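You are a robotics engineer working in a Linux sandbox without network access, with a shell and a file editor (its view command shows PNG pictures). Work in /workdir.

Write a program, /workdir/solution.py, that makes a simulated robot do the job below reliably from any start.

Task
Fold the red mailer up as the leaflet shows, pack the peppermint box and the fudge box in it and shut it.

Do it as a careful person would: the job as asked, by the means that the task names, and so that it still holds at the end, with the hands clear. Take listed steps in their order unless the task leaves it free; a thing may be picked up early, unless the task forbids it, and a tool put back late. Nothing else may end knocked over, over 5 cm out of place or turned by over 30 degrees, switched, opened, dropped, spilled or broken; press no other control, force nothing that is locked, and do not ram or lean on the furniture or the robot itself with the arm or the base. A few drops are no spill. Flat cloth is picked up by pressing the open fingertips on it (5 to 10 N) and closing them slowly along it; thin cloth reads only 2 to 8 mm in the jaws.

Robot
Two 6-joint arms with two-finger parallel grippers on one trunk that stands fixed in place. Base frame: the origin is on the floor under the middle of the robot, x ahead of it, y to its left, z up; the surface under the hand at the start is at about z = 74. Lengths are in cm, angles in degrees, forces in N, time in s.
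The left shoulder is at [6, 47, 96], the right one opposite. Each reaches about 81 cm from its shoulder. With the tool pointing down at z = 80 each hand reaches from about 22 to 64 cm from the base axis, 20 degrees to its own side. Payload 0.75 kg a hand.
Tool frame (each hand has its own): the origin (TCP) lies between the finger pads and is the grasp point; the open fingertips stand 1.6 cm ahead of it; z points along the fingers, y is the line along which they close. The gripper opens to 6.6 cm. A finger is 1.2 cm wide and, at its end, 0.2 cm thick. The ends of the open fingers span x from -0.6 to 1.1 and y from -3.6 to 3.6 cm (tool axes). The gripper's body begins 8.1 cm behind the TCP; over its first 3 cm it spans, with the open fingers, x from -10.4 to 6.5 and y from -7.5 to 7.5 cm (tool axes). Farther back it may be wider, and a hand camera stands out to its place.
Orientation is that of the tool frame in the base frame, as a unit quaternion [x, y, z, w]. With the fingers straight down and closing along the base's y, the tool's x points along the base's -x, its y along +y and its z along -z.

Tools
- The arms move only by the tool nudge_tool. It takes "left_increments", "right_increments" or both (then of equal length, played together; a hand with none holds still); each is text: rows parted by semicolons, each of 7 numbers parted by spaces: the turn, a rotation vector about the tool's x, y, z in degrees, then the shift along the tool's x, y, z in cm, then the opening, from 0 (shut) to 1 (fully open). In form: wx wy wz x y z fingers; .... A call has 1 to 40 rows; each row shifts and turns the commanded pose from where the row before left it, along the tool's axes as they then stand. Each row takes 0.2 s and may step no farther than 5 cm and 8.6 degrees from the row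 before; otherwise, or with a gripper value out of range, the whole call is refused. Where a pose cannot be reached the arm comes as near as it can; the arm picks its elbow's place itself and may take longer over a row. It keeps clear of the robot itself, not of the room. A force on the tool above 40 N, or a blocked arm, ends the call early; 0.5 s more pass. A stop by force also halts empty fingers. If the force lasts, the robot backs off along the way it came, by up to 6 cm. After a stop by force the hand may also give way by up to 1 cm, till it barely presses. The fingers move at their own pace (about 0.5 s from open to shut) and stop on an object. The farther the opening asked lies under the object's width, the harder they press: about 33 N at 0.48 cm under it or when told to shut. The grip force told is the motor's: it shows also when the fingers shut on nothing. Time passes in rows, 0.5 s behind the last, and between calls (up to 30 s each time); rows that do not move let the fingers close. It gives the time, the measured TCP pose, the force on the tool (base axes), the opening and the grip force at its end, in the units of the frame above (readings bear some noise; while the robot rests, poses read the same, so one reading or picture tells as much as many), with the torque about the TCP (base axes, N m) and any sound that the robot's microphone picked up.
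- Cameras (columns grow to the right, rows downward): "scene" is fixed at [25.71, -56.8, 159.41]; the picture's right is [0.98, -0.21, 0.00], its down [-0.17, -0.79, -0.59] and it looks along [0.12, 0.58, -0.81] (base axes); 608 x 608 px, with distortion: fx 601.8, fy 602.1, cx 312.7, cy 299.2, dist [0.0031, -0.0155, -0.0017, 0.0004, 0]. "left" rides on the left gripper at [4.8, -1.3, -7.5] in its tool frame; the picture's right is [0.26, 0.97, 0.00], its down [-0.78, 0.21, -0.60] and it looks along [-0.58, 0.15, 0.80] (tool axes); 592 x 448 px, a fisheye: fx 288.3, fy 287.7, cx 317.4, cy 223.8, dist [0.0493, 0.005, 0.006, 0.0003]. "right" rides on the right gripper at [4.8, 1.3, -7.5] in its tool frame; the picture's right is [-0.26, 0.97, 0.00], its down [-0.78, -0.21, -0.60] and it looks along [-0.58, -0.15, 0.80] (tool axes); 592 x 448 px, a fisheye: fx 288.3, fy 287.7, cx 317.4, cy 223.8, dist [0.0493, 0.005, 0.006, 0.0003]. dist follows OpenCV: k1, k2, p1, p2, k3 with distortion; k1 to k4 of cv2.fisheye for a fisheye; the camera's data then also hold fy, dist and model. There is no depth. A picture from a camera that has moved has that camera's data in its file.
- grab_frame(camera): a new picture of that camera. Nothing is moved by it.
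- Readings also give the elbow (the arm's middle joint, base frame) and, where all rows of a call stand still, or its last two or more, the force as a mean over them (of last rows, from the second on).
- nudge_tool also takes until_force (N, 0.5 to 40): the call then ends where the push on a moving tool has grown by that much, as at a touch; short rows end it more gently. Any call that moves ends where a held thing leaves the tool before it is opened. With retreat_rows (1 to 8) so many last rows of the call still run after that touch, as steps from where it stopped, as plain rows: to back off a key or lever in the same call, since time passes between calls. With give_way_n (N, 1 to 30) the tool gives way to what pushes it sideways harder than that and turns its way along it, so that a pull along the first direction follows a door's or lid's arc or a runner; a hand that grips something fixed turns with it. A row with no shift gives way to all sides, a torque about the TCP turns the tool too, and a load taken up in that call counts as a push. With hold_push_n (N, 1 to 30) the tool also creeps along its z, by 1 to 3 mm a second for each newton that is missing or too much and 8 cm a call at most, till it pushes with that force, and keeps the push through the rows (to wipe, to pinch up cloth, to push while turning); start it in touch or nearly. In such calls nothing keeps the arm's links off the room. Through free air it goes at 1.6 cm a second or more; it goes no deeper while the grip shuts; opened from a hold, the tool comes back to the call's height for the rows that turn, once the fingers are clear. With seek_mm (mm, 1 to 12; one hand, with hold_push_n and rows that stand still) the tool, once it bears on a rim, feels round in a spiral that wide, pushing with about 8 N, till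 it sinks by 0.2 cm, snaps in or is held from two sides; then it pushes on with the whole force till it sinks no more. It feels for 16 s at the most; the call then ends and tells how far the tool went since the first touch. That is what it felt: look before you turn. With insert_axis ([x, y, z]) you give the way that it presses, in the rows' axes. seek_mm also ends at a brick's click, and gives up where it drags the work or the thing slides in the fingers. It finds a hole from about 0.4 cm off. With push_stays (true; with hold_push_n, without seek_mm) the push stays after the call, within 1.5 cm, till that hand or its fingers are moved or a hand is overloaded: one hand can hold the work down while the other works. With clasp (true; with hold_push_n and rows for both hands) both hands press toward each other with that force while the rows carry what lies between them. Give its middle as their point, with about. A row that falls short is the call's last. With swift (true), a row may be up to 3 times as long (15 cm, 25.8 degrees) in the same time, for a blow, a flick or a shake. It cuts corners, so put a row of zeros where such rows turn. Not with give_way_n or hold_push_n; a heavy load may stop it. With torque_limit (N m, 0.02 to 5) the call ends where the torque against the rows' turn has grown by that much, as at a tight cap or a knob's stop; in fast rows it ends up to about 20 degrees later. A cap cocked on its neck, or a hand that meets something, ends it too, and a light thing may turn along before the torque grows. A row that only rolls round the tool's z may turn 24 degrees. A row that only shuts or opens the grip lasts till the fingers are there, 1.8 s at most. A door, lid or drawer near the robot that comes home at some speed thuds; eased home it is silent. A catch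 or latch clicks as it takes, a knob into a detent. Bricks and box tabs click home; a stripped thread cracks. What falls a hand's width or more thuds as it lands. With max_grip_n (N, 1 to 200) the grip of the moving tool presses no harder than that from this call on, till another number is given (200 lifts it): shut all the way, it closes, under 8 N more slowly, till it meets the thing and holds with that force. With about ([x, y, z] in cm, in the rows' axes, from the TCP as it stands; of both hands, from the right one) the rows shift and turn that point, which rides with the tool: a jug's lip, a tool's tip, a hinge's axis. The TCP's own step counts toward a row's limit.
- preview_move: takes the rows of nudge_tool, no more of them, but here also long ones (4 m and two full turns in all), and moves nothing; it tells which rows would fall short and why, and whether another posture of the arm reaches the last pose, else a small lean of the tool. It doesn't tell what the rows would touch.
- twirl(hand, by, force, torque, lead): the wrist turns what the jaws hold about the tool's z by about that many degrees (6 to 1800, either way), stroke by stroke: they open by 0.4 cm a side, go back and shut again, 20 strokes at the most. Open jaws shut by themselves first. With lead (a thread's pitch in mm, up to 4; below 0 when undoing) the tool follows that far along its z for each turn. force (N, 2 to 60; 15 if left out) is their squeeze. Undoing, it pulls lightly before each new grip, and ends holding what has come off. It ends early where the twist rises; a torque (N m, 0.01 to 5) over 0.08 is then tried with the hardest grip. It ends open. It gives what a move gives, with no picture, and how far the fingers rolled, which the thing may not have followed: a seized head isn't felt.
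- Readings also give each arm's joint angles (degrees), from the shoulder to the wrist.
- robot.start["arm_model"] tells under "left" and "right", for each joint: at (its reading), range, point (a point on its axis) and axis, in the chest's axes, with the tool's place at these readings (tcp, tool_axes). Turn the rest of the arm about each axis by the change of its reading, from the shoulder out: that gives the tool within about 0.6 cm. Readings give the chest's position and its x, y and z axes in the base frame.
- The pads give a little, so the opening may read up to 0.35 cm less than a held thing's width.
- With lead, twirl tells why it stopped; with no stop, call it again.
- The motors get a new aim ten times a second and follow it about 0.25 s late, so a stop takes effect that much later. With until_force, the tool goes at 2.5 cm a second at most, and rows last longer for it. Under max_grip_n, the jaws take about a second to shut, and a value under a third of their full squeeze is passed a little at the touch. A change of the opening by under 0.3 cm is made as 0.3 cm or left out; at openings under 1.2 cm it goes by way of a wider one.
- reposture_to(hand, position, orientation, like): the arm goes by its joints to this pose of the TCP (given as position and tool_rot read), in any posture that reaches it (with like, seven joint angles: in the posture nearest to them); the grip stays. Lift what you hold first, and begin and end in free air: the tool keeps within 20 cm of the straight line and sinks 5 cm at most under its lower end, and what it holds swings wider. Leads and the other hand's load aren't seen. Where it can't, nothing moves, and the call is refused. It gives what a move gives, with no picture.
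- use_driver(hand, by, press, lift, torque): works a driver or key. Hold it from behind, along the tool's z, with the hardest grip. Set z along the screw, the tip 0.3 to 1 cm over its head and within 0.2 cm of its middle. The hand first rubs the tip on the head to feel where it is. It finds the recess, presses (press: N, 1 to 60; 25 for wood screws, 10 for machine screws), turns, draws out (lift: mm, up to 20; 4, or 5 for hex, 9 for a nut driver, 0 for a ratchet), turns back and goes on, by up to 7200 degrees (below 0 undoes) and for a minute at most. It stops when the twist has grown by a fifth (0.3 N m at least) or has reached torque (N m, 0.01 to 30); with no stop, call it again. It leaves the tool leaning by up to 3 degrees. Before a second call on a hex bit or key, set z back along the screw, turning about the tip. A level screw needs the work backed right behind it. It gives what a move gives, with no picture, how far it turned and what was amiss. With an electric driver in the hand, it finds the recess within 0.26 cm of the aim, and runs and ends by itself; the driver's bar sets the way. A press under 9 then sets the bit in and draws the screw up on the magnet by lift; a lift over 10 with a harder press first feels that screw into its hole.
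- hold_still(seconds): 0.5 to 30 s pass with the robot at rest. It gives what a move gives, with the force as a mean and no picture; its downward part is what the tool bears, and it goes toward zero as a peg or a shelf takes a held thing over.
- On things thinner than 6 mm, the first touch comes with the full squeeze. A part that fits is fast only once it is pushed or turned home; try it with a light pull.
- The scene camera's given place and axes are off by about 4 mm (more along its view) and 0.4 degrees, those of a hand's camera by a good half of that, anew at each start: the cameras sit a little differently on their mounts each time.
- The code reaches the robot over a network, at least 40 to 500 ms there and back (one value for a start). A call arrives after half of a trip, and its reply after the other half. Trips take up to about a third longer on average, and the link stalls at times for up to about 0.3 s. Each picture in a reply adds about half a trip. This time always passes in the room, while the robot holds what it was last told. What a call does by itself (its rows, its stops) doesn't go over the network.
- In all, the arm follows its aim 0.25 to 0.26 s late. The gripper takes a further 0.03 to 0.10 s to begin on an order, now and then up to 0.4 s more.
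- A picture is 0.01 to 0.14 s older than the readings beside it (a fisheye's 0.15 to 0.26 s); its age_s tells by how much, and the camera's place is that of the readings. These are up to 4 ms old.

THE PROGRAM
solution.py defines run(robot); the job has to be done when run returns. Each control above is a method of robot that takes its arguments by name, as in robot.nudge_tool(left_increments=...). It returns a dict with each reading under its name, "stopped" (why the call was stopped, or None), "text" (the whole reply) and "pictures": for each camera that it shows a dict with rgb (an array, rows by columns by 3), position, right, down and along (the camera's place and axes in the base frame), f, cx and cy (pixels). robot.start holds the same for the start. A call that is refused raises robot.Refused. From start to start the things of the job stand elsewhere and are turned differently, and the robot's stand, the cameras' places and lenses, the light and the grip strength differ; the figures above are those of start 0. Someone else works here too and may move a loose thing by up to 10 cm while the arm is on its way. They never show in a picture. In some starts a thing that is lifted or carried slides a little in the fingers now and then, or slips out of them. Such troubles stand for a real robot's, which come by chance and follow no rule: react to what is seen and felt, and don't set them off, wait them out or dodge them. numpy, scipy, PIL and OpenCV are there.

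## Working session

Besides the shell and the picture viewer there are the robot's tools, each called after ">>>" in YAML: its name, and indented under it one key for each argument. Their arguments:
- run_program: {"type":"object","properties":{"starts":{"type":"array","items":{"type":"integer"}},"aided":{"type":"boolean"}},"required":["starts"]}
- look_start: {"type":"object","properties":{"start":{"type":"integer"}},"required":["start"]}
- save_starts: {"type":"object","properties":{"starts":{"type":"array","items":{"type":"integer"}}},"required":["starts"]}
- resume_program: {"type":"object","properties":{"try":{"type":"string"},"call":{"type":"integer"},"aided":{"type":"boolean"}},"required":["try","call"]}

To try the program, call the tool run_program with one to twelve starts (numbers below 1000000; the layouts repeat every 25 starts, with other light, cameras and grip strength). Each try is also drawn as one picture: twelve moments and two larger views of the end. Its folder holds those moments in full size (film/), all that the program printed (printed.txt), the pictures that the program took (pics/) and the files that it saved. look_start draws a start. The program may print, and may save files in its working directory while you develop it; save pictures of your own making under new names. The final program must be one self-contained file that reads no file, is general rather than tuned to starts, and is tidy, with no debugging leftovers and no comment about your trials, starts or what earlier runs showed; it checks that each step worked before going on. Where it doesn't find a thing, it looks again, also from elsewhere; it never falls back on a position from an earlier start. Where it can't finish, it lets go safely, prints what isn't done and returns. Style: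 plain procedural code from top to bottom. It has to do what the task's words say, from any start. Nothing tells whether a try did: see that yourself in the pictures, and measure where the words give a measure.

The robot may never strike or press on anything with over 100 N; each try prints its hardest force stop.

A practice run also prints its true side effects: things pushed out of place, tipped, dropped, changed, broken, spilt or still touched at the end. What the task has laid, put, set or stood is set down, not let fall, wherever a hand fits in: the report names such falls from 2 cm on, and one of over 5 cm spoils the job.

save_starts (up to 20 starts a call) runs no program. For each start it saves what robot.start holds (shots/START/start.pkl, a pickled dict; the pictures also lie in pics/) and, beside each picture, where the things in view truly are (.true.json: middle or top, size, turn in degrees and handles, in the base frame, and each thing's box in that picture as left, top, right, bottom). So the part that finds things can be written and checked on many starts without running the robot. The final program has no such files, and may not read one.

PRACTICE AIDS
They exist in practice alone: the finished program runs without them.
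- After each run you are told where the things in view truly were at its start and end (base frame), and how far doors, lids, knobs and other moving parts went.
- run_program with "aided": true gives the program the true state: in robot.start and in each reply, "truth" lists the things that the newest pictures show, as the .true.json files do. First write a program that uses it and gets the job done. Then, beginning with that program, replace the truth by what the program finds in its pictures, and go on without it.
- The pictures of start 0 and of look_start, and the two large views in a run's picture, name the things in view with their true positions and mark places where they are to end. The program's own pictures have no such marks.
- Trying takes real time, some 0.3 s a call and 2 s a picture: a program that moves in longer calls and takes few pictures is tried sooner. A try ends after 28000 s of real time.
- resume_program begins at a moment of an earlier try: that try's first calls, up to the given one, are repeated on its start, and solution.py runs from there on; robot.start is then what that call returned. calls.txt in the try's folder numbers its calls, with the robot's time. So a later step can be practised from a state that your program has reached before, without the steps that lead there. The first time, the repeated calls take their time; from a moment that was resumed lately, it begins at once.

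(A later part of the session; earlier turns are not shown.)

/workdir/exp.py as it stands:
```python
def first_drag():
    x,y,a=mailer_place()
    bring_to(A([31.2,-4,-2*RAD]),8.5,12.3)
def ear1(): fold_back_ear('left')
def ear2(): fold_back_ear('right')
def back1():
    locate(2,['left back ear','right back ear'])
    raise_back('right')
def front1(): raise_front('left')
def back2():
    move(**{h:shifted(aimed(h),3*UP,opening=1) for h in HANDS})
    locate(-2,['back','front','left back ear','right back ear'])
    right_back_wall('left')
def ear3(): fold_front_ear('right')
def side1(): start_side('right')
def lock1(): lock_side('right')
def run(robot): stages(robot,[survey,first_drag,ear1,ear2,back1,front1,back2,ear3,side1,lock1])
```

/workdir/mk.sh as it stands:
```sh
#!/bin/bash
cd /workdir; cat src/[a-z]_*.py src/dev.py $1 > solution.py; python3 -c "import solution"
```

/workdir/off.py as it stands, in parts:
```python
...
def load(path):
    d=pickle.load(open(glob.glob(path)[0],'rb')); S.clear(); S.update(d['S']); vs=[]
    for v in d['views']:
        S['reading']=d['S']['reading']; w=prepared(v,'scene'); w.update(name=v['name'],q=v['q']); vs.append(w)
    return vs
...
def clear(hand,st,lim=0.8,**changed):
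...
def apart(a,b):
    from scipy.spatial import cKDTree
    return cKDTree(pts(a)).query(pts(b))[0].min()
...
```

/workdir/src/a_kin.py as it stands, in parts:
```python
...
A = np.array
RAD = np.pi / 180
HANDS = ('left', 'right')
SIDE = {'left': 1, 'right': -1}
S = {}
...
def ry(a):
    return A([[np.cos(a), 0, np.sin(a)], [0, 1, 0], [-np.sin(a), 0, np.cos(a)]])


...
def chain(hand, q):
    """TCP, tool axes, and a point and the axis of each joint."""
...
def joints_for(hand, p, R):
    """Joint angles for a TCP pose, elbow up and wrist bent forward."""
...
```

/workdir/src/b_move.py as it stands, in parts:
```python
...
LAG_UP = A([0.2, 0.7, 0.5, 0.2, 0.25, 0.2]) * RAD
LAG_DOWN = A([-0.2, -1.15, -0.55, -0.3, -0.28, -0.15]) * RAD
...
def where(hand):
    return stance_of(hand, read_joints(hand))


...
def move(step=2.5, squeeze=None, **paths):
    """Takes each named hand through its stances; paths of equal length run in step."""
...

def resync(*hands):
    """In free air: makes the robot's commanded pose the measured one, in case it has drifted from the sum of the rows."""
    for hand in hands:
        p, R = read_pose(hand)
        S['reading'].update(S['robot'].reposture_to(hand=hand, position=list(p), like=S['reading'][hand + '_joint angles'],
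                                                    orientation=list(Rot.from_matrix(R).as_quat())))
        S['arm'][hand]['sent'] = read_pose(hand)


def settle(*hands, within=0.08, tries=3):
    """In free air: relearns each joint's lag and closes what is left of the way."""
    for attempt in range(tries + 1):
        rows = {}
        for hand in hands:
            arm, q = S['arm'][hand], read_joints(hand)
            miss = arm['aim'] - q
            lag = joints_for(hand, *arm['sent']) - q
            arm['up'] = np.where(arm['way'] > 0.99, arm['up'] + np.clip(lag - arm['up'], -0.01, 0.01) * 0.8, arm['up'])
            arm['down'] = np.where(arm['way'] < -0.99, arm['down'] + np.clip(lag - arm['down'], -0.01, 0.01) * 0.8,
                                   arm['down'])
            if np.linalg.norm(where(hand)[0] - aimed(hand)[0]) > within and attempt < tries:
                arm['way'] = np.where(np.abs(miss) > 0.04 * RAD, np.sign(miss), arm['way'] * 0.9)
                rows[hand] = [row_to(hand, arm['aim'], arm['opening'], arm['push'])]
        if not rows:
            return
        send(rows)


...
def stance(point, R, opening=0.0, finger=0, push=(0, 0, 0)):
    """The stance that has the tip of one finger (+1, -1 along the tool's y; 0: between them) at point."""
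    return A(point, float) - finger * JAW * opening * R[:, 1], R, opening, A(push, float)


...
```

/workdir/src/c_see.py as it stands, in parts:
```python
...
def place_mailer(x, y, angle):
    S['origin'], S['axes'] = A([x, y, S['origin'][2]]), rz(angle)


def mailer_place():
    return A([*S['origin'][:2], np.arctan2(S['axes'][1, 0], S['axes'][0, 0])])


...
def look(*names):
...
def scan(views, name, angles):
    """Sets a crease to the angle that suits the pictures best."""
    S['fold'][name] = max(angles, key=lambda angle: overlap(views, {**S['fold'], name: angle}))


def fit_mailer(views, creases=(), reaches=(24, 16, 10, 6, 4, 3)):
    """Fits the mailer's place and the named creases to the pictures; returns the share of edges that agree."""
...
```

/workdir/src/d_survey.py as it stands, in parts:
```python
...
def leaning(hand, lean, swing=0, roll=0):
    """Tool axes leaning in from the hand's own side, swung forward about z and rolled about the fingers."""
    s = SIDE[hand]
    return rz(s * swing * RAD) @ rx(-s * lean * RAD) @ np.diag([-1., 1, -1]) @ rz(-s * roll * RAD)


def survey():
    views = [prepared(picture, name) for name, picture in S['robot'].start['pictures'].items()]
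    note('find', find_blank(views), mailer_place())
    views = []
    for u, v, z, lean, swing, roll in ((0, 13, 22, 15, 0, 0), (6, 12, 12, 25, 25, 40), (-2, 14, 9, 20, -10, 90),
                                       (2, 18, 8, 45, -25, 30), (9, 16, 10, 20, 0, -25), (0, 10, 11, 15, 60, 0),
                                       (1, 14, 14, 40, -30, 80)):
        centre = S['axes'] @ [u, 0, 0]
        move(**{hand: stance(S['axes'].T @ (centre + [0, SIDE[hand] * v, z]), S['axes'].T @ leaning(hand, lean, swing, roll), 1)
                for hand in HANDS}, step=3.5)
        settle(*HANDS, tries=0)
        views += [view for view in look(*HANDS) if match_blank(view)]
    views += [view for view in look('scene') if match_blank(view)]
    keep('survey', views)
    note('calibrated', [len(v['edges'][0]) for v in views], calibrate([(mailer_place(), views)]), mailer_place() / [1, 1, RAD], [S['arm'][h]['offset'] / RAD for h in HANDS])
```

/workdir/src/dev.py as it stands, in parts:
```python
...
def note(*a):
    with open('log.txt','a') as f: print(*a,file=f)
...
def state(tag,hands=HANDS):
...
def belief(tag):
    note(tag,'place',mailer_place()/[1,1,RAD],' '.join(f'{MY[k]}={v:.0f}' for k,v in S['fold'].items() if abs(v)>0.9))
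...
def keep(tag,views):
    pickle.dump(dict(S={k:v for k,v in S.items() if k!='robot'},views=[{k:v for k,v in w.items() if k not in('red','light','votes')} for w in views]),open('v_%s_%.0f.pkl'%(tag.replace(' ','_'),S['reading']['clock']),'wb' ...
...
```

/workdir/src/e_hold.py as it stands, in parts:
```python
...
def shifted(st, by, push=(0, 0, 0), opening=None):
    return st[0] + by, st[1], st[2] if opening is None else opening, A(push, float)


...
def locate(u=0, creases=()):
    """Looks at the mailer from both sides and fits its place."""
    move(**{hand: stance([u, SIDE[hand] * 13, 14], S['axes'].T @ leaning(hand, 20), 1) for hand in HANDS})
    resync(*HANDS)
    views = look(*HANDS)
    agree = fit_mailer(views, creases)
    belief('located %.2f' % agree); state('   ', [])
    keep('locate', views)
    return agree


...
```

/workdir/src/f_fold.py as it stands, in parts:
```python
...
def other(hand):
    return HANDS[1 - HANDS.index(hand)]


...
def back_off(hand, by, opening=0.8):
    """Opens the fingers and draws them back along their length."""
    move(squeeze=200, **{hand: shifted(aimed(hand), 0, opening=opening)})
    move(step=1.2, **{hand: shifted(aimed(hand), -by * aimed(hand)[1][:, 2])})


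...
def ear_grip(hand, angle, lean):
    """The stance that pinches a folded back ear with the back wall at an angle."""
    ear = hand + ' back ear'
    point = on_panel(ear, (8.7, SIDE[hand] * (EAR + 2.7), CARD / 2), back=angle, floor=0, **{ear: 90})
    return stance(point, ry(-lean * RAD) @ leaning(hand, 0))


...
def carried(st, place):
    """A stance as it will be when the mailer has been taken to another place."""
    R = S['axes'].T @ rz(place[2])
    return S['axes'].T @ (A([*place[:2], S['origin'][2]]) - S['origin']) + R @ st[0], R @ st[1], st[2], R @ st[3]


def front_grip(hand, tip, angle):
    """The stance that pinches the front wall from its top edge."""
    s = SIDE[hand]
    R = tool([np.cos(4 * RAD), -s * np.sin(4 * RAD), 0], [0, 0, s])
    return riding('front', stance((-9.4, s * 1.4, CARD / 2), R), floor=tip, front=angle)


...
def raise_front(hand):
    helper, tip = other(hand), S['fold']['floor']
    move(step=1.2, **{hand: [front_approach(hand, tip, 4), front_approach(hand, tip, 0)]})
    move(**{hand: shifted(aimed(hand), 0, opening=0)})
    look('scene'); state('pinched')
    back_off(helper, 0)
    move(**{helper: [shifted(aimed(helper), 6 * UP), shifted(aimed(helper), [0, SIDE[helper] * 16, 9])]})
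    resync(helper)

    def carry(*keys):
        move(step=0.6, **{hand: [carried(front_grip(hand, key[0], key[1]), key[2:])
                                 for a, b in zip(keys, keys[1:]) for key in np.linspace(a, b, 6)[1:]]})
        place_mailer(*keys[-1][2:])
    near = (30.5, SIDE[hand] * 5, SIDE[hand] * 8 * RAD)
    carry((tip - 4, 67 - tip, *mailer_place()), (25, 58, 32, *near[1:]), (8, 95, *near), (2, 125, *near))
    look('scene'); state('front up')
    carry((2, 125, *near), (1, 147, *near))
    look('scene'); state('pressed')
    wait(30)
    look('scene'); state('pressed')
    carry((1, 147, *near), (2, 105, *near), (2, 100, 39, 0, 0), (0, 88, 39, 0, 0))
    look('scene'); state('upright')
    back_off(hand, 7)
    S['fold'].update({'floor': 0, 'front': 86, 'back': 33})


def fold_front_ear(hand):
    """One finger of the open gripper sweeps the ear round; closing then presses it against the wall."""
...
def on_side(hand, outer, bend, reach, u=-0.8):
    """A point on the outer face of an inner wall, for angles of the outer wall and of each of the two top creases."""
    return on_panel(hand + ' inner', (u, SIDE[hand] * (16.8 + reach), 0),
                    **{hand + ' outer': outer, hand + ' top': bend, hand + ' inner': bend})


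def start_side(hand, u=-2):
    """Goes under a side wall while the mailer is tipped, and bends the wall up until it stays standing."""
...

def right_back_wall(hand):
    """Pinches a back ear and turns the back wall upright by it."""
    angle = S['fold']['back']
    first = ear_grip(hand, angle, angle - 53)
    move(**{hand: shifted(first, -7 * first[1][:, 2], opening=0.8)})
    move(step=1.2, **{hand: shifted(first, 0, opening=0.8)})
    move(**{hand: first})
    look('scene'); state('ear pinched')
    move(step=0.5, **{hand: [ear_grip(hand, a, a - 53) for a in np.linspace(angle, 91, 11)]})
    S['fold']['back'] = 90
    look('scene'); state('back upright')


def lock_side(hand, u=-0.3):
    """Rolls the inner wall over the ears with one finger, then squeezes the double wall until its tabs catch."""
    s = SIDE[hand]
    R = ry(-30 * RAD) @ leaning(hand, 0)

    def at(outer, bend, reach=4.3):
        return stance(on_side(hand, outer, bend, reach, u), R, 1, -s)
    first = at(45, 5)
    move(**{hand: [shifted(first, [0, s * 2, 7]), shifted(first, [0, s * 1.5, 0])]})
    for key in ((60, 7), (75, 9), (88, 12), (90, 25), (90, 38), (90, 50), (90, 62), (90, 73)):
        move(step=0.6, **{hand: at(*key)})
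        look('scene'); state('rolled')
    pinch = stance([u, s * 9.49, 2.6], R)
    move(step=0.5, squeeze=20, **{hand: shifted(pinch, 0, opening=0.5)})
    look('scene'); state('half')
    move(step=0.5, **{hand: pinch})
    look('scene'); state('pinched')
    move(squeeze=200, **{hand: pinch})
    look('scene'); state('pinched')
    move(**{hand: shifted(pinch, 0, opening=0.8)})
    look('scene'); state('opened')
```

```bash
cd /workdir && ls runs | tail -4 && tail -22 runs/043_start7/log.txt | cut -c1-200 && ls runs/043_start7/pics | tail -4; tail -14 runs/043_start0/log.txt | cut -c1-200;  ls runs/043_start0/pics | tail -4
```

```text
041_start7
042_start7
043_start0
043_start7
arc M(0.6,-0.3,0.2,y-1,t0) lbe=102 rbe=23 |r 8.4,-13.4,2.4 e-0.0,-0.4,-0.4 f14 w2.37 
arc M(0.6,-0.3,0.2,y-1,t0) lbe=102 rbe=54 |r 8.4,-12.0,4.6 e0.0,-0.1,0.2 f17 w1.87 
pushed M(0.6,-0.3,0.2,y-1,t0) lbe=102 rbe=125 |l 8.3,3.2,0.4 e0.0,0.3,-0.1 f16 |r 8.4,-6.1,4.4 e0.1,-0.2,-0.1 f14 
pushed M(0.6,-0.3,0.2,y-1,t0) lbe=102 rbe=172 |l 8.3,3.2,0.4 e0.1,0.3,-0.1 f16 |r 8.3,-4.0,1.9 e0.0,-0.1,0.3 f27 
let go M(0.6,-0.1,0.2,y-1,t0) lbe=102 rbe=102 |l 8.2,3.5,11.7 e-0.1,0.3,-0.7 f7 |r 8.2,-14.8,12.1 e-0.1,-0.1,-0.0 f11 
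== ear2 done, call 126, t=252 M(0.6,-0.1,0.2,y-1,t0) lbe=102 rbe=102 |l 8.3,3.5,11.8 e-0.1,0.3,-0.6 f8 |r 8.2,-14.9,12.1 e-0.1,-0.1,-0.0 f11 
located 0.98 place [31.88 -3.8  -1.61] lbe=106 rbe=106
    M(0.1,-0.1,0.2,y-0,t0) lbe=102 rbe=102 
pinched M(0.1,-0.4,0.1,y-0,t0) lbe=102 rbe=90 |l -4.5,2.7,0.5 e0.0,-0.1,-0.0 f15 |r 8.8,-9.8,2.5 e0.1,-0.3,-0.3 f5 w0.18 
raised M(0.1,-0.4,0.1,y-0,t0) B=85 lbe=102 rbe=92 |l -4.5,2.6,0.5 e0.0,-0.2,-0.0 f16 |r 3.8,-9.9,3.5 e0.6,-0.4,0.1 f8 w0.18 
back down M(0.1,-0.4,0.1,y-0,t0) B=46 lbe=102 rbe=91 |l -4.5,2.6,0.4 e-0.0,-0.2,-0.0 f16 |r 6.2,-9.9,4.0 e0.4,-0.4,-0.2 f15 w0.18 
tipped 45 M(1.7,-0.1,4.2,y1,t43) B=42 L=2 lbe=102 rbe=90 |l -10.7,1.3,14.7 e0.0,-0.1,-0.2 f9 |r 9.0,-9.6,2.6 e0.2,-0.1,-0.1 f22 w0.18 
== back1 done, call 157, t=335 M(1.7,-0.1,4.2,y1,t43) B=42 L=2 lbe=102 rbe=90 |l -10.7,1.3,14.7 e0.0,-0.1,-0.2 f8 |r 9.0,-9.6,2.6 e0.2,-0.1,-0.1 f19 w0.18 
pinched M(1.6,-0.3,4.0,y1,t41) B=40 F=16 L=1 rbe=90 |l -4.6,1.4,10.7 e0.4,-0.0,-0.1 f8 w0.26 |r 9.0,-9.6,2.6 e0.2,-0.1,-0.1 f15 w0.18 
front up M(0.5,-0.4,0.4,y0,t2) B=41 F=123 lbe=102 rbe=90 |l -3.3,1.4,3.4 e0.1,-0.0,-0.1 f17 w0.18 |r 4.4,-35.7,11.1 e-0.1,-0.2,-0.7 f5 
pressed M(0.7,-0.4,0.4,y0,t3) B=16 F=141 lbe=102 lfe=-10 rbe=90 rfe=-10 |l -2.3,1.2,2.7 e0.1,-0.2,0.4 f20 w0.23 |r 4.4,-35.7,11.0 e-0.1,-0.2,-0.7 f4 
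pressed M(0.7,-0.4,0.3,y0,t2) B=11 F=144 lbe=102 lfe=-16 rbe=90 rfe=-16 |l -2.3,1.2,2.5 e0.2,-0.2,0.2 f8 w0.21 |r 4.3,-35.7,10.8 e-0.2,-0.2,-0.9 f2 
upright M(0.0,-0.3,0.2,y0,t0) B=19 F=88 lbe=102 lfe=-5 rbe=90 rfe=-5 |l -5.8,1.4,3.7 e-0.0,0.0,-0.2 f21 w0.18 |r 0.8,-29.7,10.8 e-0.2,-0.2,-0.9 f2 
== front1 done, call 181, t=410 M(0.2,-0.3,1.7,y0,t16) B=20 F=86 lbe=102 lfe=-5 rbe=90 rfe=-5 |l -6.0,2.0,10.5 e-0.0,0.1,-0.4 f8 |r 0.8,-29.7,10.8 e-0.2,-0.2,-1.0 f1 
located 0.65 place [39.53 -0.32 -0.03] F=87 B=22 lbe=108 rbe=103
    M(-0.3,0.0,1.7,y0,t16) B=20 F=86 lbe=102 lfe=-5 rbe=90 rfe=-5 
TROUBLE a place is out of reach of the left hand
221_left.json
221_left.png
222_right.json
222_right.png
pinched M(-0.3,-0.6,0.1,y1,t0) lbe=102 rbe=91 |l -4.4,2.7,0.5 e0.0,-0.1,-0.0 f14 |r 8.6,-9.8,2.2 e-0.1,-0.3,-0.7 f20 w0.18 
raised M(-0.5,-0.8,0.1,y-1,t0) B=86 lbe=102 rbe=90 |l -4.5,2.7,0.5 e-0.1,-0.1,-0.0 f15 |r 3.7,-9.9,3.4 e0.5,-0.4,-0.0 f9 w0.18 
back down M(-0.5,-0.8,0.1,y-1,t0) B=46 lbe=102 rbe=91 |l -4.6,2.7,0.5 e-0.1,-0.1,-0.0 f16 |r 6.0,-10.0,3.7 e0.2,-0.5,-0.5 f14 w0.18 
tipped 45 M(1.4,-0.4,4.3,y-0,t44) B=42 L=2 lbe=102 rbe=91 |l -10.6,1.4,14.6 e0.1,-0.0,-0.3 f8 |r 8.7,-9.6,2.3 e-0.1,-0.1,-0.4 f17 w0.18 
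== back1 done, call 162, t=341 M(1.4,-0.4,4.3,y-0,t44) B=42 L=2 lbe=102 rbe=91 |l -10.6,1.4,14.6 e0.1,-0.0,-0.3 f6 |r 8.7,-9.6,2.3 e-0.1,-0.1,-0.4 f16 w0.18 
pinched M(1.2,-0.5,4.0,y-0,t40) B=38 F=17 L=2 rbe=91 |l -4.6,1.4,10.6 e0.4,-0.0,-0.1 f12 w0.26 |r 8.7,-9.6,2.3 e-0.1,-0.1,-0.5 f12 w0.18 
front up M(-0.4,-0.4,0.4,y0,t2) B=41 F=124 lbe=102 rbe=91 |l -3.3,1.3,3.5 e0.0,-0.1,-0.0 f9 w0.19 |r 3.0,-35.3,10.7 e-0.3,-0.1,-1.0 f6 
pressed M(-0.3,-0.4,0.4,y0,t2) B=15 F=142 lbe=102 lfe=-11 rbe=91 rfe=-11 |l -2.5,1.2,2.8 e-0.0,-0.2,0.5 f20 w0.23 |r 3.0,-35.3,10.7 e-0.3,-0.1,-1.0 f5 
pressed M(-0.3,-0.5,0.4,y0,t2) B=11 F=144 lbe=102 lfe=-17 rbe=91 rfe=-17 |l -2.4,1.1,2.6 e0.1,-0.3,0.3 f7 w0.20 |r 2.9,-35.3,10.6 e-0.4,-0.1,-1.1 f1 
upright M(-0.4,-0.3,0.1,y0,t0) B=20 F=88 lbe=102 lfe=-6 rbe=91 rfe=-6 |l -5.6,1.5,3.8 e0.2,0.1,-0.1 f19 w0.18 |r -0.7,-29.5,10.6 e-0.4,-0.2,-1.2 f1 
== front1 done, call 186, t=417 M(-0.3,-0.3,2.3,y0,t22) B=22 F=82 lbe=102 lfe=-6 rbe=91 rfe=-6 |l -5.9,2.1,10.3 e0.1,0.2,-0.6 f7 |r -0.7,-29.5,10.6 e-0.4,-0.2,-1.2 f1 
located 0.77 place [39.99  0.15  0.09] F=85 B=24 lbe=108 rbe=101
    M(-1.3,-0.4,2.3,y-0,t22) B=22 F=82 lbe=102 lfe=-6 rbe=91 rfe=-6 
TROUBLE a place is out of reach of the left hand
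224_left.json
224_left.png
225_right.json
225_right.png
```

```bash
cd /workdir && ls runs/043_start7/pics | tail -12; python3 -c "
import cv2,glob,numpy as np
fs=sorted(glob.glob('runs/043_start7/pics/*scene.png'))[-1:]+sorted(glob.glob('runs/043_start7/pics/*left.png'))[-1:]+sorted(glob.glob('runs/043_start7/pics/*right.png'))[-1:]
ims=[cv2.resize(cv2.imread(f),(592,500)) for f in fs]
cv2.imwrite('t.png',np.hstack(ims))"; ls start0 start0/pics; ls *.png | head -30
```

```text
201_scene.json
201_scene.png
204_scene.json
204_scene.png
208_scene.json
208_scene.png
212_scene.json
212_scene.png
221_left.json
221_left.png
222_right.json
222_right.png
start0:
pics

start0/pics:
000_left.json
000_left.png
000_right.json
000_right.png
000_scene.json
000_scene.png
t.png
```

View /workdir/t.png

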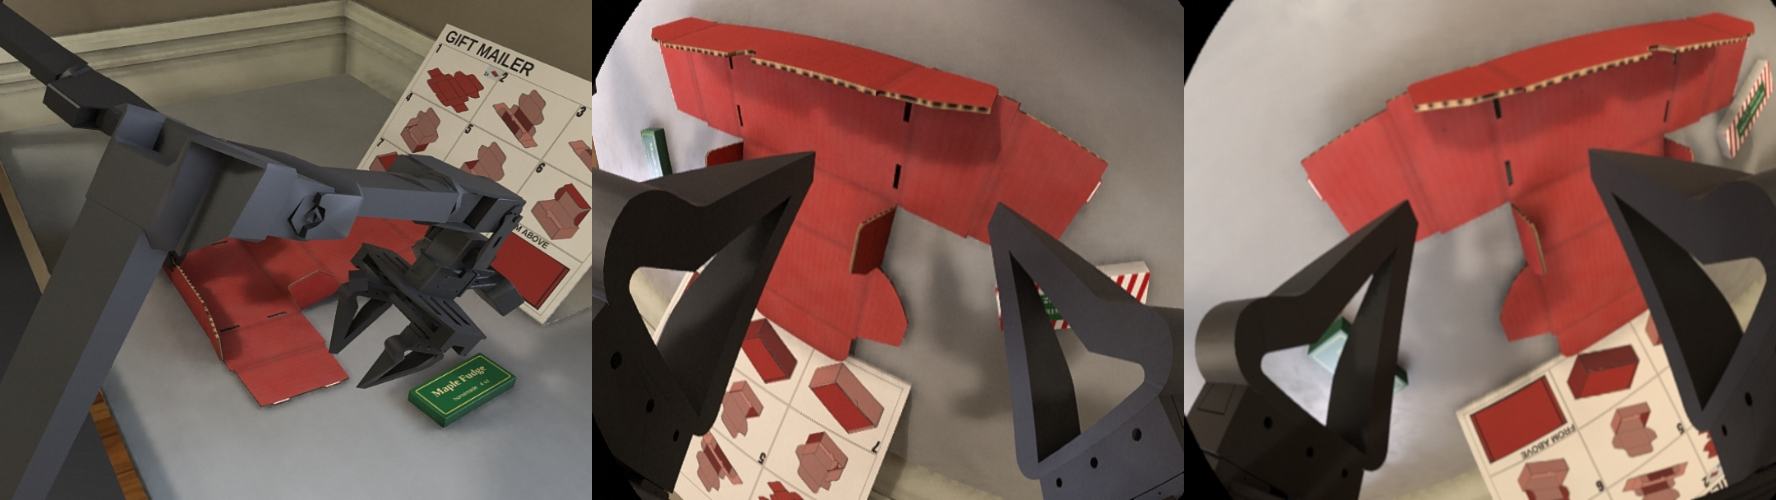

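```bash
cd /workdir && sed -n 14,40p runs/043_start7/calls_log.txt | cut -c1-150; grep -n -i repost runs/043_start7/calls.txt | head -4 | cut -c1-600
```

```text
38 59 {'l': 2, 'r': 2} [-0.1 -1.8  0.3 -0.3  0.4  0. ] [-0.1 -1.5  0.2 -0.6 -0.   0.3] 
39 61 {'l': 7, 'r': 7} [ 0.2 -1.8 -0.6 -0.7  0.4  0.5] [ 0.2 -1.4 -0.5 -0.4  0.   0.4] 
45 67 {'l': 7, 'r': 7} [ 0.2 -0.   0.3  0.2 -0.5 -0.2] [ 0.  -0.2 -0.5  0.6 -0.5 -0.7] 
46 69 {'l': 3, 'r': 3} [ 0.2  0.3 -0.1 -0.2 -0.7  0.2] [ 0.   0.3 -0.5  0.5 -0.5 -0.6] 
47 71 {'l': 6, 'r': 6} [ 0.2  0.9 -0.5 -0.3 -0.7  0.4] [ 0.1  0.8 -0.4  0.7 -1.  -0.7] 
48 73 {'l': 6, 'r': 6} [-0.1  1.4  0.8 -1.1  0.3  0.4] [-0.2  1.2 -0.1 -0.9 -0.1  0.2] 
49 74 {'l': 5, 'r': 5} [ 0.5  1.5  0.  -0.7 -0.   0.5] [ 0.2 -0.6  0.8 -0.2  0.1 -0.4] 
50 76 {'l': 3, 'r': 3} [-0.  -2.6  0.2 -0.8  0.3  0.9] [ 0.2 -2.2  0.2 -0.7  0.2  0.9] 
51 77 {'l': 2, 'r': 2} [ 0.  -2.6  0.1 -0.5  0.3  0.7] [ 0.1 -2.1  0.1  0.1 -0.1 -0. ] 
52 79 {'l': 7, 'r': 7} [ 0.1 -2.4 -0.9 -0.2  0.5 -0. ] [ 0.2 -2.  -1.  -0.5  0.4  0.5] 
59 89 {'r': 19} [ 0.1 -0.1 -0.3 -0.2  0.1  0.1] [ 0.2 -0.1 -1.  -0.3 -0.3  0.9] 
60 90 {'r': 3} [ 0.  -0.2 -0.3 -0.1  0.   0. ] [ 0.2 -0.1  0.3  0.1 -0.4 -0.4] 
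61 92 {'r': 3} [ 0.  -0.2 -0.3 -0.1  0.   0.2] [ 0.1  0.4 -0.1  0.3 -0.8 -0.6] 
62 94 {'r': 6} [-0.  -0.2 -0.3 -0.1  0.1  0.2] [ 0.1  0.8 -0.3  0.1 -0.5 -0.4] 
63 96 {'r': 7} [-0.  -0.3 -0.2 -0.1 -0.   0.1] [ 0.3  1.6  0.7 -0.9  0.6  0.5] 
64 98 {'l': 8} [ 0.1  0.1 -0.2 -0.1 -0.1 -0. ] [ 0.3  1.6  0.7 -0.9  0.7  0.2] 
65 99 {'l': 1} [-0.3 -2.4 -0.9 -0.1  0.4  0. ] [ 0.3  1.6  0.6 -1.2  0.8  0.6] 
66 101 {'l': 3} [-0.1 -0.1 -0.6  0.   0.   0. ] [ 0.3  1.6  0.6 -1.1  0.6  0.6] 
67 103 {'l': 8} [-0.1  0.6 -0.6  0.  -0.7 -0.2] [ 0.3  1.6  0.6 -1.1  0.6  0.6] 
68 109 {'l': 1} [ 1.   0.6 -0.9  1.1 -1.5 -0.4] [ 0.6  1.7  0.6 -0.7  0.1  0.3] 
69 115 {'l': 28} [ 1.5 -2.8 -1.4  0.8  0.1  0.6] [ 0.6  1.8  0.3 -0.8  0.4  0.3] 
70 119 {'l': 15} [ 1.5 -0.  -1.5  1.  -0.3  0.2] [ 0.6  1.8  0.3 -0.8  0.4  0.3] 
71 120 {'l': 1} [-0.1 -2.7 -1.  -0.2  0.3 -0. ] [ 0.6  1.8  0.3 -0.8  0.4  0.3] 
72 122 {'l': 3} [-0.  -2.9  0.5 -0.2 -0.4  0.1] [ 0.6  1.8  0.3 -1.   0.3  0.5] 
73 127 {'l': 22} [ 0.1 -0.1 -1.  -0.3 -0.1  0.5] [ 0.6  1.8  0.3 -1.   0.4  0.5] 
74 129 {'l': 6} [ 0.3 -2.3 -1.1 -0.5 -0.2  0.8] [ 0.6  1.8  0.3 -1.   0.4  0.5] 
75 134 {'l': 22} [ 0.3 -0.2 -1.  -0.2  0.2  0.2] [ 0.6  1.8  0.3 -1.   0.4  0.5] 
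40:40 62.1 s reposture_to
41:41 63.0 s reposture_to
53:53 80.2 s reposture_to
54:54 81.2 s reposture_to
```

```bash
cd /workdir && ./mk.sh exp.py && cat > t1.py <<'E'
from off import *
vs=load('runs/043_start7/v_locate_4*.pkl')
S['fold'].update({'floor':0,'front':88,'back':19,'left back ear':102,'right back ear':90})
for place in ((31,-3,0),(33,-3,0),(35,-3,0),(32,0,0)):
    place_mailer(place[0],place[1],place[2]*RAD)
    L=front_grip('left',0,88)
    print(place,'L',clear('left',L,back=60))
    for B,lean in((19,-34),(19,-25),(19,-11),(40,-13),(60,7),(75,22),(91,38)):
        st=ear_grip('right',B,lean)
        print('  ',B,lean,'apart %.1f'%apart(L,st),clear('right',st,back=B))
E
python3 t1.py
```

```text
(31, -3, 0) L F -0.1(f+1 d2.5); q[69, 42, 78, 0, 56, -21]
   19 -34 apart 8.5 L 0.3(big d10.0); T 0.3(big d10.0); rbe -0.1(f+1 d2.8); rw 0.6(big d10.0); q[38, 58, 54, 20, 96, 35]
   19 -25 apart 7.4 rbe -0.1(f+1 d2.8); q[40, 51, 64, 16, 84, 35]
   19 -11 apart 5.6 rbe -0.1(f+1 d3.0); q[43, 42, 78, 8, 68, 40]
   40 -13 apart 4.6 L 0.3(big d10.0); T 0.3(big d10.0); rbe -0.1(f+1 d2.8); rw 0.6(big d10.0); q[44, 41, 80, 10, 69, 39]
   60 7 apart 0.7 L 0.3(big d10.0); T 0.3(big d10.0); rbe -0.1(f+1 d2.8); rw 0.6(big d10.0); q[52, 31, 98, -8, 47, 57]
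   75 22 apart 0.2 L 0.3(big d10.0); T 0.3(big d10.0); rbe -0.1(f+1 d2.8); rw 0.6(big d10.0); q[59, 28, 108, -33, 36, 84]
   91 38 apart 0.1 L 0.3(big d10.0); T 0.3(big d10.0); rbe -0.1(f+1 d2.8); rw 0.6(big d10.0); q[67, 31, 115, -66, 38, 122]
(33, -3, 0) L F -0.1(f+1 d2.5); q[67, 43, 75, 0, 57, -23]
   19 -34 apart 8.5 L 0.3(big d10.0); T 0.3(big d10.0); rbe -0.1(f+1 d2.8); rw 0.6(big d10.0); q[36, 63, 44, 20, 101, 35]
   19 -25 apart 7.4 rbe -0.1(f+1 d2.8); q[38, 55, 57, 15, 88, 35]
   19 -11 apart 5.6 rbe -0.1(f+1 d3.0); q[42, 45, 73, 8, 70, 39]
   40 -13 apart 4.6 L 0.3(big d10.0); T 0.3(big d10.0); rbe -0.1(f+1 d2.8); rw 0.6(big d10.0); q[42, 44, 75, 9, 71, 38]
   60 7 apart 0.7 L 0.3(big d10.0); T 0.3(big d10.0); rbe -0.1(f+1 d2.8); rw 0.6(big d10.0); q[50, 33, 94, -7, 48, 54]
   75 22 apart 0.2 L 0.3(big d10.0); T 0.3(big d10.0); rbe -0.1(f+1 d2.8); rw 0.6(big d10.0); q[57, 30, 105, -32, 37, 81]
   91 38 apart 0.1 L 0.3(big d10.0); T 0.3(big d10.0); rbe -0.1(f+1 d2.8); rw 0.6(big d10.0); q[64, 31, 113, -66, 37, 120]
(35, -3, 0) L F -0.1(f+1 d2.5); q[64, 45, 72, 0, 59, -26]
   19 -34 apart 8.5 L 0.3(big d10.0); T 0.3(big d10.0); rbe -0.1(f+1 d2.8); rw 0.6(big d10.0); q[35, 69, 31, 20, 107, 37] BAD
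   19 -25 apart 7.4 rbe -0.1(f+1 d2.8); q[37, 59, 49, 15, 92, 35]
   19 -11 apart 5.6 rbe -0.1(f+1 d3.0); q[40, 48, 67, 7, 73, 38]
   40 -13 apart 4.6 L 0.3(big d10.0); T 0.3(big d10.0); rbe -0.1(f+1 d2.8); rw 0.6(big d10.0); q[41, 47, 69, 9, 74, 38]
   60 7 apart 0.7 L 0.3(big d10.0); T 0.3(big d10.0); rbe -0.1(f+1 d2.8); rw 0.6(big d10.0); q[48, 35, 91, -7, 50, 52]
   75 22 apart 0.2 L 0.3(big d10.0); T 0.3(big d10.0); rbe -0.1(f+1 d2.8); rw 0.6(big d10.0); q[54, 31, 102, -30, 37, 77]
   91 38 apart 0.1 L 0.3(big d10.0); T 0.3(big d10.0); rbe -0.1(f+1 d2.8); rw 0.6(big d10.0); q[62, 32, 111, -66, 36, 117]
(32, 0, 0) L F -0.1(f+1 d2.5); q[66, 38, 86, 0, 52, -24]
   19 -34 apart 8.5 L 0.3(big d10.0); T 0.3(big d10.0); rbe -0.1(f+1 d2.8); rw 0.6(big d10.0); q[39, 67, 37, 21, 103, 39]
   19 -25 apart 7.4 rbe -0.1(f+1 d2.8); q[41, 58, 52, 16, 90, 39]
   19 -11 apart 5.6 rbe -0.1(f+1 d3.0); q[45, 48, 68, 8, 72, 42]
   40 -13 apart 4.6 L 0.3(big d10.0); T 0.3(big d10.0); rbe -0.1(f+1 d2.8); rw 0.6(big d10.0); q[45, 46, 70, 10, 73, 42]
   60 7 apart 0.7 L 0.3(big d10.0); T 0.3(big d10.0); rbe -0.1(f+1 d2.8); rw 0.6(big d10.0); q[53, 36, 89, -7, 51, 57]
   75 22 apart 0.2 L 0.3(big d10.0); T 0.3(big d10.0); rbe -0.1(f+1 d2.8); rw 0.6(big d10.0); q[60, 33, 100, -30, 40, 82]
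   91 38 apart 0.1 L 0.3(big d10.0); T 0.3(big d10.0); rbe -0.1(f+1 d2.8); rw 0.6(big d10.0); q[67, 34, 107, -61, 40, 116]
```

```bash
cd /workdir && python3 - <<'E'
import re
p='src/b_move.py'; s=open(p).read()
a=s.index('def resync'); b=s.index('def settle')
s=s[:a]+s[b:]
s=s.replace("""            lag = joints_for(hand, *arm['sent']) - q
            arm['up']""","""            lag = joints_for(hand, *arm['sent']) - q
            clipped = (lag < LAG_DOWN - 1.2 * RAD) | (lag > LAG_UP + 1.2 * RAD)
            if clipped.any():
                note('desync', hand, lag / RAD)
                lag = np.where(clipped, np.clip(lag, arm['down'], arm['up']), lag)
                arm['sent'] = chain(hand, q + lag)[:2]
            arm['up']""")
open(p,'w').write(s)
p='src/e_hold.py'; s=open(p).read()
s=s.replace("    resync(*HANDS)\n","    settle(*HANDS, tries=0)\n")
open(p,'w').write(s)
p='src/f_fold.py'; s=open(p).read()
s=s.replace("    resync(helper)\n","    settle(helper, tries=0)\n")
s=s.replace("""(2, 105, *near), (2, 100, 39, 0, 0), (0, 88, 39, 0, 0))
    look('scene'); state('upright')
    back_off(hand, 7)
    S['fold'].update({'floor': 0, 'front': 86, 'back': 33})""","""(2, 105, *near), (2, 100, *there), (0, 88, *there))
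    S['fold'].update({'floor': 0, 'front': 88, 'back': 20})
    look('scene'); state('upright')""")
s=s.replace("""    near = (30.5, SIDE[hand] * 5, SIDE[hand] * 8 * RAD)
""","""    near, there = (30.5, SIDE[hand] * 5, SIDE[hand] * 8 * RAD), (32.5, -SIDE[hand] * 2, 0)
""")
a=s.index('def right_back_wall'); b=s.index('def lock_side')
s=s[:a]+'''def right_back_wall(hand):
    """Takes the mailer over from the other hand by a back ear, turns the back wall upright and carries it off."""
    first = ear_grip(hand, S['fold']['back'], -20)
    move(**{hand: shifted(first, -7 * first[1][:, 2], opening=1)})
    settle(hand, tries=0)
    views = look(hand)
    scan(views, 'back', np.arange(5, 50))
    belief('scan')
    agree = fit_mailer(views, ['back', hand + ' back ear'])
    belief('fit %.2f' % agree); state('  '); keep('ear', views)
    angle = S['fold']['back']
    first = ear_grip(hand, angle, angle - 47)
    move(step=1.2, **{hand: [shifted(first, -4 * first[1][:, 2], opening=0.8), shifted(first, 0, opening=0.8)]})
    settle(hand, tries=1)
    move(**{hand: first})
    look('scene'); state('ear pinched')
    helper = other(hand)
    back_off(helper, 7)
    move(**{helper: stance([-4, SIDE[helper] * 18, 14], leaning(helper, 25), 1)})
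    there = A([39., 0, 0])
    move(step=0.6, **{hand: [carried(ear_grip(hand, a, a - 47), mailer_place() + t * (there - mailer_place()))
                             for a, t in zip(np.linspace(angle, 91, 13), np.clip(np.linspace(-1, 1, 13), 0, 1))]})
    place_mailer(*there)
    S['fold'].update({'back': 90, hand + ' back ear': 90})
    look('scene'); state('back upright')
    settle(helper, tries=0)
    views = look(helper)
    agree = fit_mailer(views, ['front', 'back', helper + ' back ear'])
    belief('fit %.2f' % agree); state('  '); keep('up', views)


'''+s[b:]
open(p,'w').write(s)
s=open('exp.py').read()
a=s.index('def back2'); b=s.index('def run')
s=s[:a]+'''def back2(): right_back_wall('right')
def ear3(): fold_front_ear('left')
def side1(): start_side('left')
def lock1(): lock_side('left')
'''+s[b:]
open('exp.py','w').write(s)
E
./mk.sh exp.py && cat > t1.py <<'E'
from off import *
vs=load('runs/043_start7/v_locate_4*.pkl')
S['fold'].update({'floor':0,'front':86,'back':90,'left back ear':102,'right back ear':90})
place_mailer(39,0,0)
H=ear_grip('right',91,44)
print(clear('right',H,1.5))
st=stance([-4,18,14],leaning('left',25),1); print(clear('left',st,1.5),apart(H,st))
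s=1;hand='left'
R = leaning(hand, 28, 0, 90)
for u,v in ((-8.6, 12.6), (-6.3, 12.6), (-3.6, 12.2), (-2, 10.2), (-1.9, 8), (-2.6, 6.3)):
    st=stance((u, s * v, 2.8), R, 0.75, -s); print(u,v,clear(hand,st),'%.1f'%apart(H,st))
S['fold']['left front ear']=95
R = ry(-30 * RAD) @ leaning(hand, 0)
for o,b in ((45,5),(60, 7), (75, 9), (88, 12), (90, 25), (90, 38), (90, 50), (90, 62), (90, 73)):
    st=stance(on_side(hand, o, b, 4.3, -.3), R, 1, -s); print(o,b,clear(hand,st,**{'left outer':o,'left top':b,'left inner':b}),'%.1f'%apart(H,st))
E
python3 t1.py
```

```text
F 0.3(cam d9.0); rfe 0.5(cam d9.0); rbe -0.1(f+1 d2.8); q[61, 39, 101, -71, 40, 118]
q[34, 9, 116, 30, 44, 15] 16.898366488237283
-8.6 12.6 q[48, 23, 126, 62, 21, 81] 13.4
-6.3 12.6 lfe -0.1(f-1 d2.8); q[45, 24, 122, 58, 23, 83] 13.3
-3.6 12.2 q[43, 27, 117, 53, 26, 86] 12.7
-2 10.2 lfe 0.7(f+1 d4.0); q[43, 30, 111, 48, 28, 92] 10.7
-1.9 8 F 0.6(f+1 d4.0); lfe 0.6(f+1 d4.8); q[45, 32, 107, 45, 28, 97] 8.6
-2.6 6.3 q[48, 33, 105, 43, 28, 101] 6.9
45 5 li -0.1(f-1 d1.0); q[50, 16, 121, -47, 32, 89] 15.4
60 7 li -0.1(f-1 d2.0); q[53, 16, 116, -42, 37, 85] 13.2
75 9 li -0.1(f-1 d3.0); q[56, 19, 109, -39, 41, 84] 10.7
88 12 li -0.1(f-1 d2.8); q[58, 23, 103, -38, 44, 83] 8.2
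90 25 li -0.1(f-1 d1.0); q[60, 27, 99, -38, 45, 85] 6.0
90 38 li -0.1(f-1 d0.5); q[60, 30, 97, -39, 44, 87] 4.1
90 50 li -0.1(f-1 d0.2); q[60, 33, 97, -40, 42, 89] 3.4
90 62 li -0.1(f-1 d0.2); q[60, 34, 98, -43, 40, 92] 3.5
90 73 li -0.1(f-1 d0.2); q[59, 35, 101, -45, 37, 95] 4.5
```

```bash
cd /workdir && sed -i 's/angle - 47/angle - 52/; s/a - 47/a - 52/; s/(32.5, -SIDE\[hand\] \* 2, 0)/(32, -SIDE[hand] * 3, 0)/' src/f_fold.py && ./mk.sh exp.py
```

```text
(no output)
```

>>> run_program:
  starts: [7,0]
  aided: true

```text
start 7: the program ran to its end; ended at 535 s after 257 calls; force stops 0; side effects: post box right back ear is still touched; post box left front ear is still touched; picture: runs/044_start7/film.png
truly, at the start (base frame, cm): red mailer middle [35.3, -4.2, 74.1], turned -81.0 degrees; peppermint box middle [45.3, 26.8, 74.8], turned -57.0 degrees; red mailer inside top [35.7, -4.2, 74.3], turned -81.0 degrees; fudge box middle [53.4, -30.3, 74.9], turned 10.0 degrees; red mailer right wall top middle [38.0, -20.5, 74.1], turned to 0.0 degrees (shut 90.0, open 0.0); red mailer right inner wall middle [38.6, -23.9, 74.1], turned to 0.0 degrees (shut 90.0, open 0.0); red mailer right outer wall middle [37.4, -17.1, 74.1], turned to -0.0 degrees (shut 90.0, open 0.0); red mailer right front ear middle [28.7, -17.5, 74.1], turned to -0.0 degrees (shut 90.0, open 0.0); red mailer right back ear middle [45.8, -14.7, 74.1], turned to 0.0 degrees (shut 90.0, open 0.0); red mailer left front ear middle [24.8, 6.2, 74.1], turned to -0.0 degrees (shut 90.0, open 0.0); red mailer left wall top middle [32.6, 12.0, 74.1], turned to 0.0 degrees (shut 90.0, open 0.0); red mailer left outer wall middle [33.2, 8.6, 74.1], turned to -0.0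 degrees (shut 90.0, open 0.0); red mailer left inner wall middle [32.0, 15.4, 74.1], turned to 0.0 degrees (shut 90.0, open 0.0); red mailer front wall middle [26.6, -5.7, 74.1], turned to 0.0 degrees (shut 90.0, open 0.0); red mailer left back ear middle [41.9, 9.0, 74.1], turned to 0.0 degrees (shut 90.0, open 0.0); red mailer back wall middle [44.0, -2.8, 74.1], turned to -0.0 degrees (shut 90.0, open 0.0)
truly, at the end (base frame, cm): red mailer middle [39.8, 0.6, 74.1], turned -96.0 degrees; peppermint box middle [46.5, 27.3, 74.8], turned -47.0 degrees; red mailer inside top [40.2, 0.5, 74.3], turned -96.0 degrees; fudge box middle [53.4, -30.3, 74.9], turned 10.0 degrees; red mailer right back ear middle [42.0, -9.5, 77.2], turned to 84.1 degrees (shut 90.0, open 0.0); red mailer right outer wall middle [38.5, -12.4, 74.2], turned to 0.7 degrees (shut 90.0, open 0.0); red mailer left front ear middle [33.8, 13.2, 76.7], turned to -1.9 degrees (shut 90.0, open 0.0); red mailer front wall middle [32.6, 1.3, 76.9], turned to 60.4 degrees (shut 90.0, open 0.0); red mailer right wall top middle [38.1, -15.8, 74.2], turned to 0.8 degrees (shut 90.0, open 0.0); red mailer left back ear middle [43.9, 9.2, 77.2], turned to 101.7 degrees (shut 90.0, open 0.0); red mailer right lid wing middle [44.5, -11.0, 86.0], turned to 0.1 degrees (shut 90.0, open 0.0); red mailer left outer wall middle [41.1, 13.5, 74.2], turned to 0.6 degrees (shut 90.0, open 0.0); red mailer right front ear middle [31.4, -10.6, 76.7], turned to -1.0 degrees (shut 90.0, open 0.0); red mailer back wall middle [45.5, 0.0, 77.3], turned to 89.2 degrees (shut 90.0, open 0.0); red mailer right inner wall middle [37.8, -19.2, 74.3], turned to 0.4 degrees (shut 90.0, open 0.0); red mailer left wall top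 middle [41.5, 17.0, 74.2], turned to 1.2 degrees (shut 90.0, open 0.0)
truly, parts that move: red mailer right wall top turns from 90 (shut) to 0 (open) degrees: 0 at the start, -0.1 to 0.8 on the way, 0.8 at the end; red mailer right inner wall turns from 90 (shut) to 0 (open) degrees: 0 at the start, 0 to 0.4 on the way, 0.4 at the end; red mailer right outer wall turns from 90 (shut) to 0 (open) degrees: -0 at the start, -0 to 2.5 on the way, 0.7 at the end; red mailer right front ear turns from 90 (shut) to 0 (open) degrees: -0 at the start, -13.3 to -0 on the way, -1 at the end; red mailer right back ear turns from 90 (shut) to 0 (open) degrees: 0 at the start, 0 to 172 on the way, 84.1 at the end; red mailer left front ear turns from 90 (shut) to 0 (open) degrees: -0 at the start, -13.3 to 1.5 on the way, -1.9 at the end; red mailer left wall top turns from 90 (shut) to 0 (open) degrees: 0 at the start, 0 to 3.3 on the way, 1.2 at the end; red mailer left outer wall turns from 90 (shut) to 0 (open) degrees: -0 at the start, -0.1 to 2.5 on the way, 0.6 at the end

start 0: the program ran to its end; ended at 543 s after 257 calls; force stops 0; side effects: post box right back ear is still touched; post box left front ear is still touched; picture: runs/044_start0/film.png
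truly, at the start (base frame, cm): red mailer middle [31.7, -3.4, 74.1], turned -98.0 degrees; peppermint box middle [57.1, 24.1, 74.8], turned 10.0 degrees; red mailer inside top [32.1, -3.4, 74.3], turned -98.0 degrees; fudge box middle [39.4, -33.9, 74.9], turned 30.0 degrees; red mailer right outer wall middle [29.8, -16.2, 74.1], turned to -0.0 degrees (shut 90.0, open 0.0); red mailer right wall top middle [29.3, -19.7, 74.1], turned to 0.0 degrees (shut 90.0, open 0.0); red mailer right back ear middle [38.5, -16.5, 74.1], turned to 0.0 degrees (shut 90.0, open 0.0); red mailer right inner wall middle [28.8, -23.1, 74.1], turned to 0.0 degrees (shut 90.0, open 0.0); red mailer right front ear middle [21.4, -14.0, 74.1], turned to -0.0 degrees (shut 90.0, open 0.0); red mailer back wall middle [40.4, -4.6, 74.1], turned to -0.0 degrees (shut 90.0, open 0.0); red mailer left front ear middle [24.8, 9.7, 74.1], turned to -0.0 degrees (shut 90.0, open 0.0); red mailer left outer wall middle [33.5, 9.5, 74.1], turned to -0.0 degrees (shut 90.0, open 0.0); red mailer front wall middle [23.0, -2.1, 74.1], turned to 0.0 degrees (shut 90.0, open 0.0); red mailer right lid wing middle [47.4, -16.8, 74.1], turned to 0.0 degrees (shut 90.0, open 0.0); red mailer left wall top middle [34.0, 12.9, 74.1], turned to 0.0 degrees (shut 90.0, open 0.0); red mailer left inner wall middle [34.5, 16.3, 74.1], turned to 0.0 degrees (shut 90.0, open 0.0)
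truly, at the end (base frame, cm): red mailer middle [39.9, 0.5, 74.1], turned -97.0 degrees; peppermint box middle [57.1, 24.1, 74.8], turned 10.0 degrees; red mailer inside top [40.3, 0.4, 74.3], turned -97.0 degrees; fudge box middle [39.4, -33.9, 74.9], turned 30.0 degrees; red mailer right back ear middle [41.8, -9.6, 77.1], turned to 83.7 degrees (shut 90.0, open 0.0); red mailer right outer wall middle [38.4, -12.4, 74.2], turned to 0.7 degrees (shut 90.0, open 0.0); red mailer left front ear middle [34.1, 13.3, 76.7], turned to -1.8 degrees (shut 90.0, open 0.0); red mailer front wall middle [32.7, 1.3, 76.8], turned to 57.7 degrees (shut 90.0, open 0.0); red mailer right wall top middle [38.0, -15.9, 74.2], turned to 1.1 degrees (shut 90.0, open 0.0); red mailer right lid wing middle [43.9, -11.1, 86.0], turned to 0.1 degrees (shut 90.0, open 0.0); red mailer left back ear middle [44.1, 9.0, 77.1], turned to 101.7 degrees (shut 90.0, open 0.0); red mailer left outer wall middle [41.5, 13.4, 74.2], turned to 0.0 degrees (shut 90.0, open 0.0); red mailer right front ear middle [31.3, -10.6, 76.7], turned to -1.0 degrees (shut 90.0, open 0.0); red mailer back wall middle [45.4, -0.2, 77.3], turned to 92.0 degrees (shut 90.0, open 0.0); red mailer right inner wall middle [37.6, -19.3, 74.3], turned to 0.2 degrees (shut 90.0, open 0.0); red mailer left wall top middle [41.9, 16.9, 74.2], turned to 0.1 degrees (shut 90.0, open 0.0)
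truly, parts that move: red mailer right outer wall turns from 90 (shut) to 0 (open) degrees: -0 at the start, -0 to 2.5 on the way, 0.7 at the end; red mailer right wall top turns from 90 (shut) to 0 (open) degrees: 0 at the start, 0 to 1.2 on the way, 1.1 at the end; red mailer right back ear turns from 90 (shut) to 0 (open) degrees: 0 at the start, -0.1 to 172 on the way, 83.7 at the end; red mailer right inner wall turns from 90 (shut) to 0 (open) degrees: 0 at the start, 0 to 0.2 on the way, 0.2 at the end; red mailer right front ear turns from 90 (shut) to 0 (open) degrees: -0 at the start, -12.7 to -0 on the way, -1 at the end; red mailer back wall turns from 90 (shut) to 0 (open) degrees: -0 at the start, -0 to 92 on the way, 92 at the end; red mailer left front ear turns from 90 (shut) to 0 (open) degrees: -0 at the start, -12.7 to 1.5 on the way, -1.8 at the end; red mailer left outer wall turns from 90 (shut) to 0 (open) degrees: -0 at the start, -0 to 0.4 on the way, 0 at the end
```

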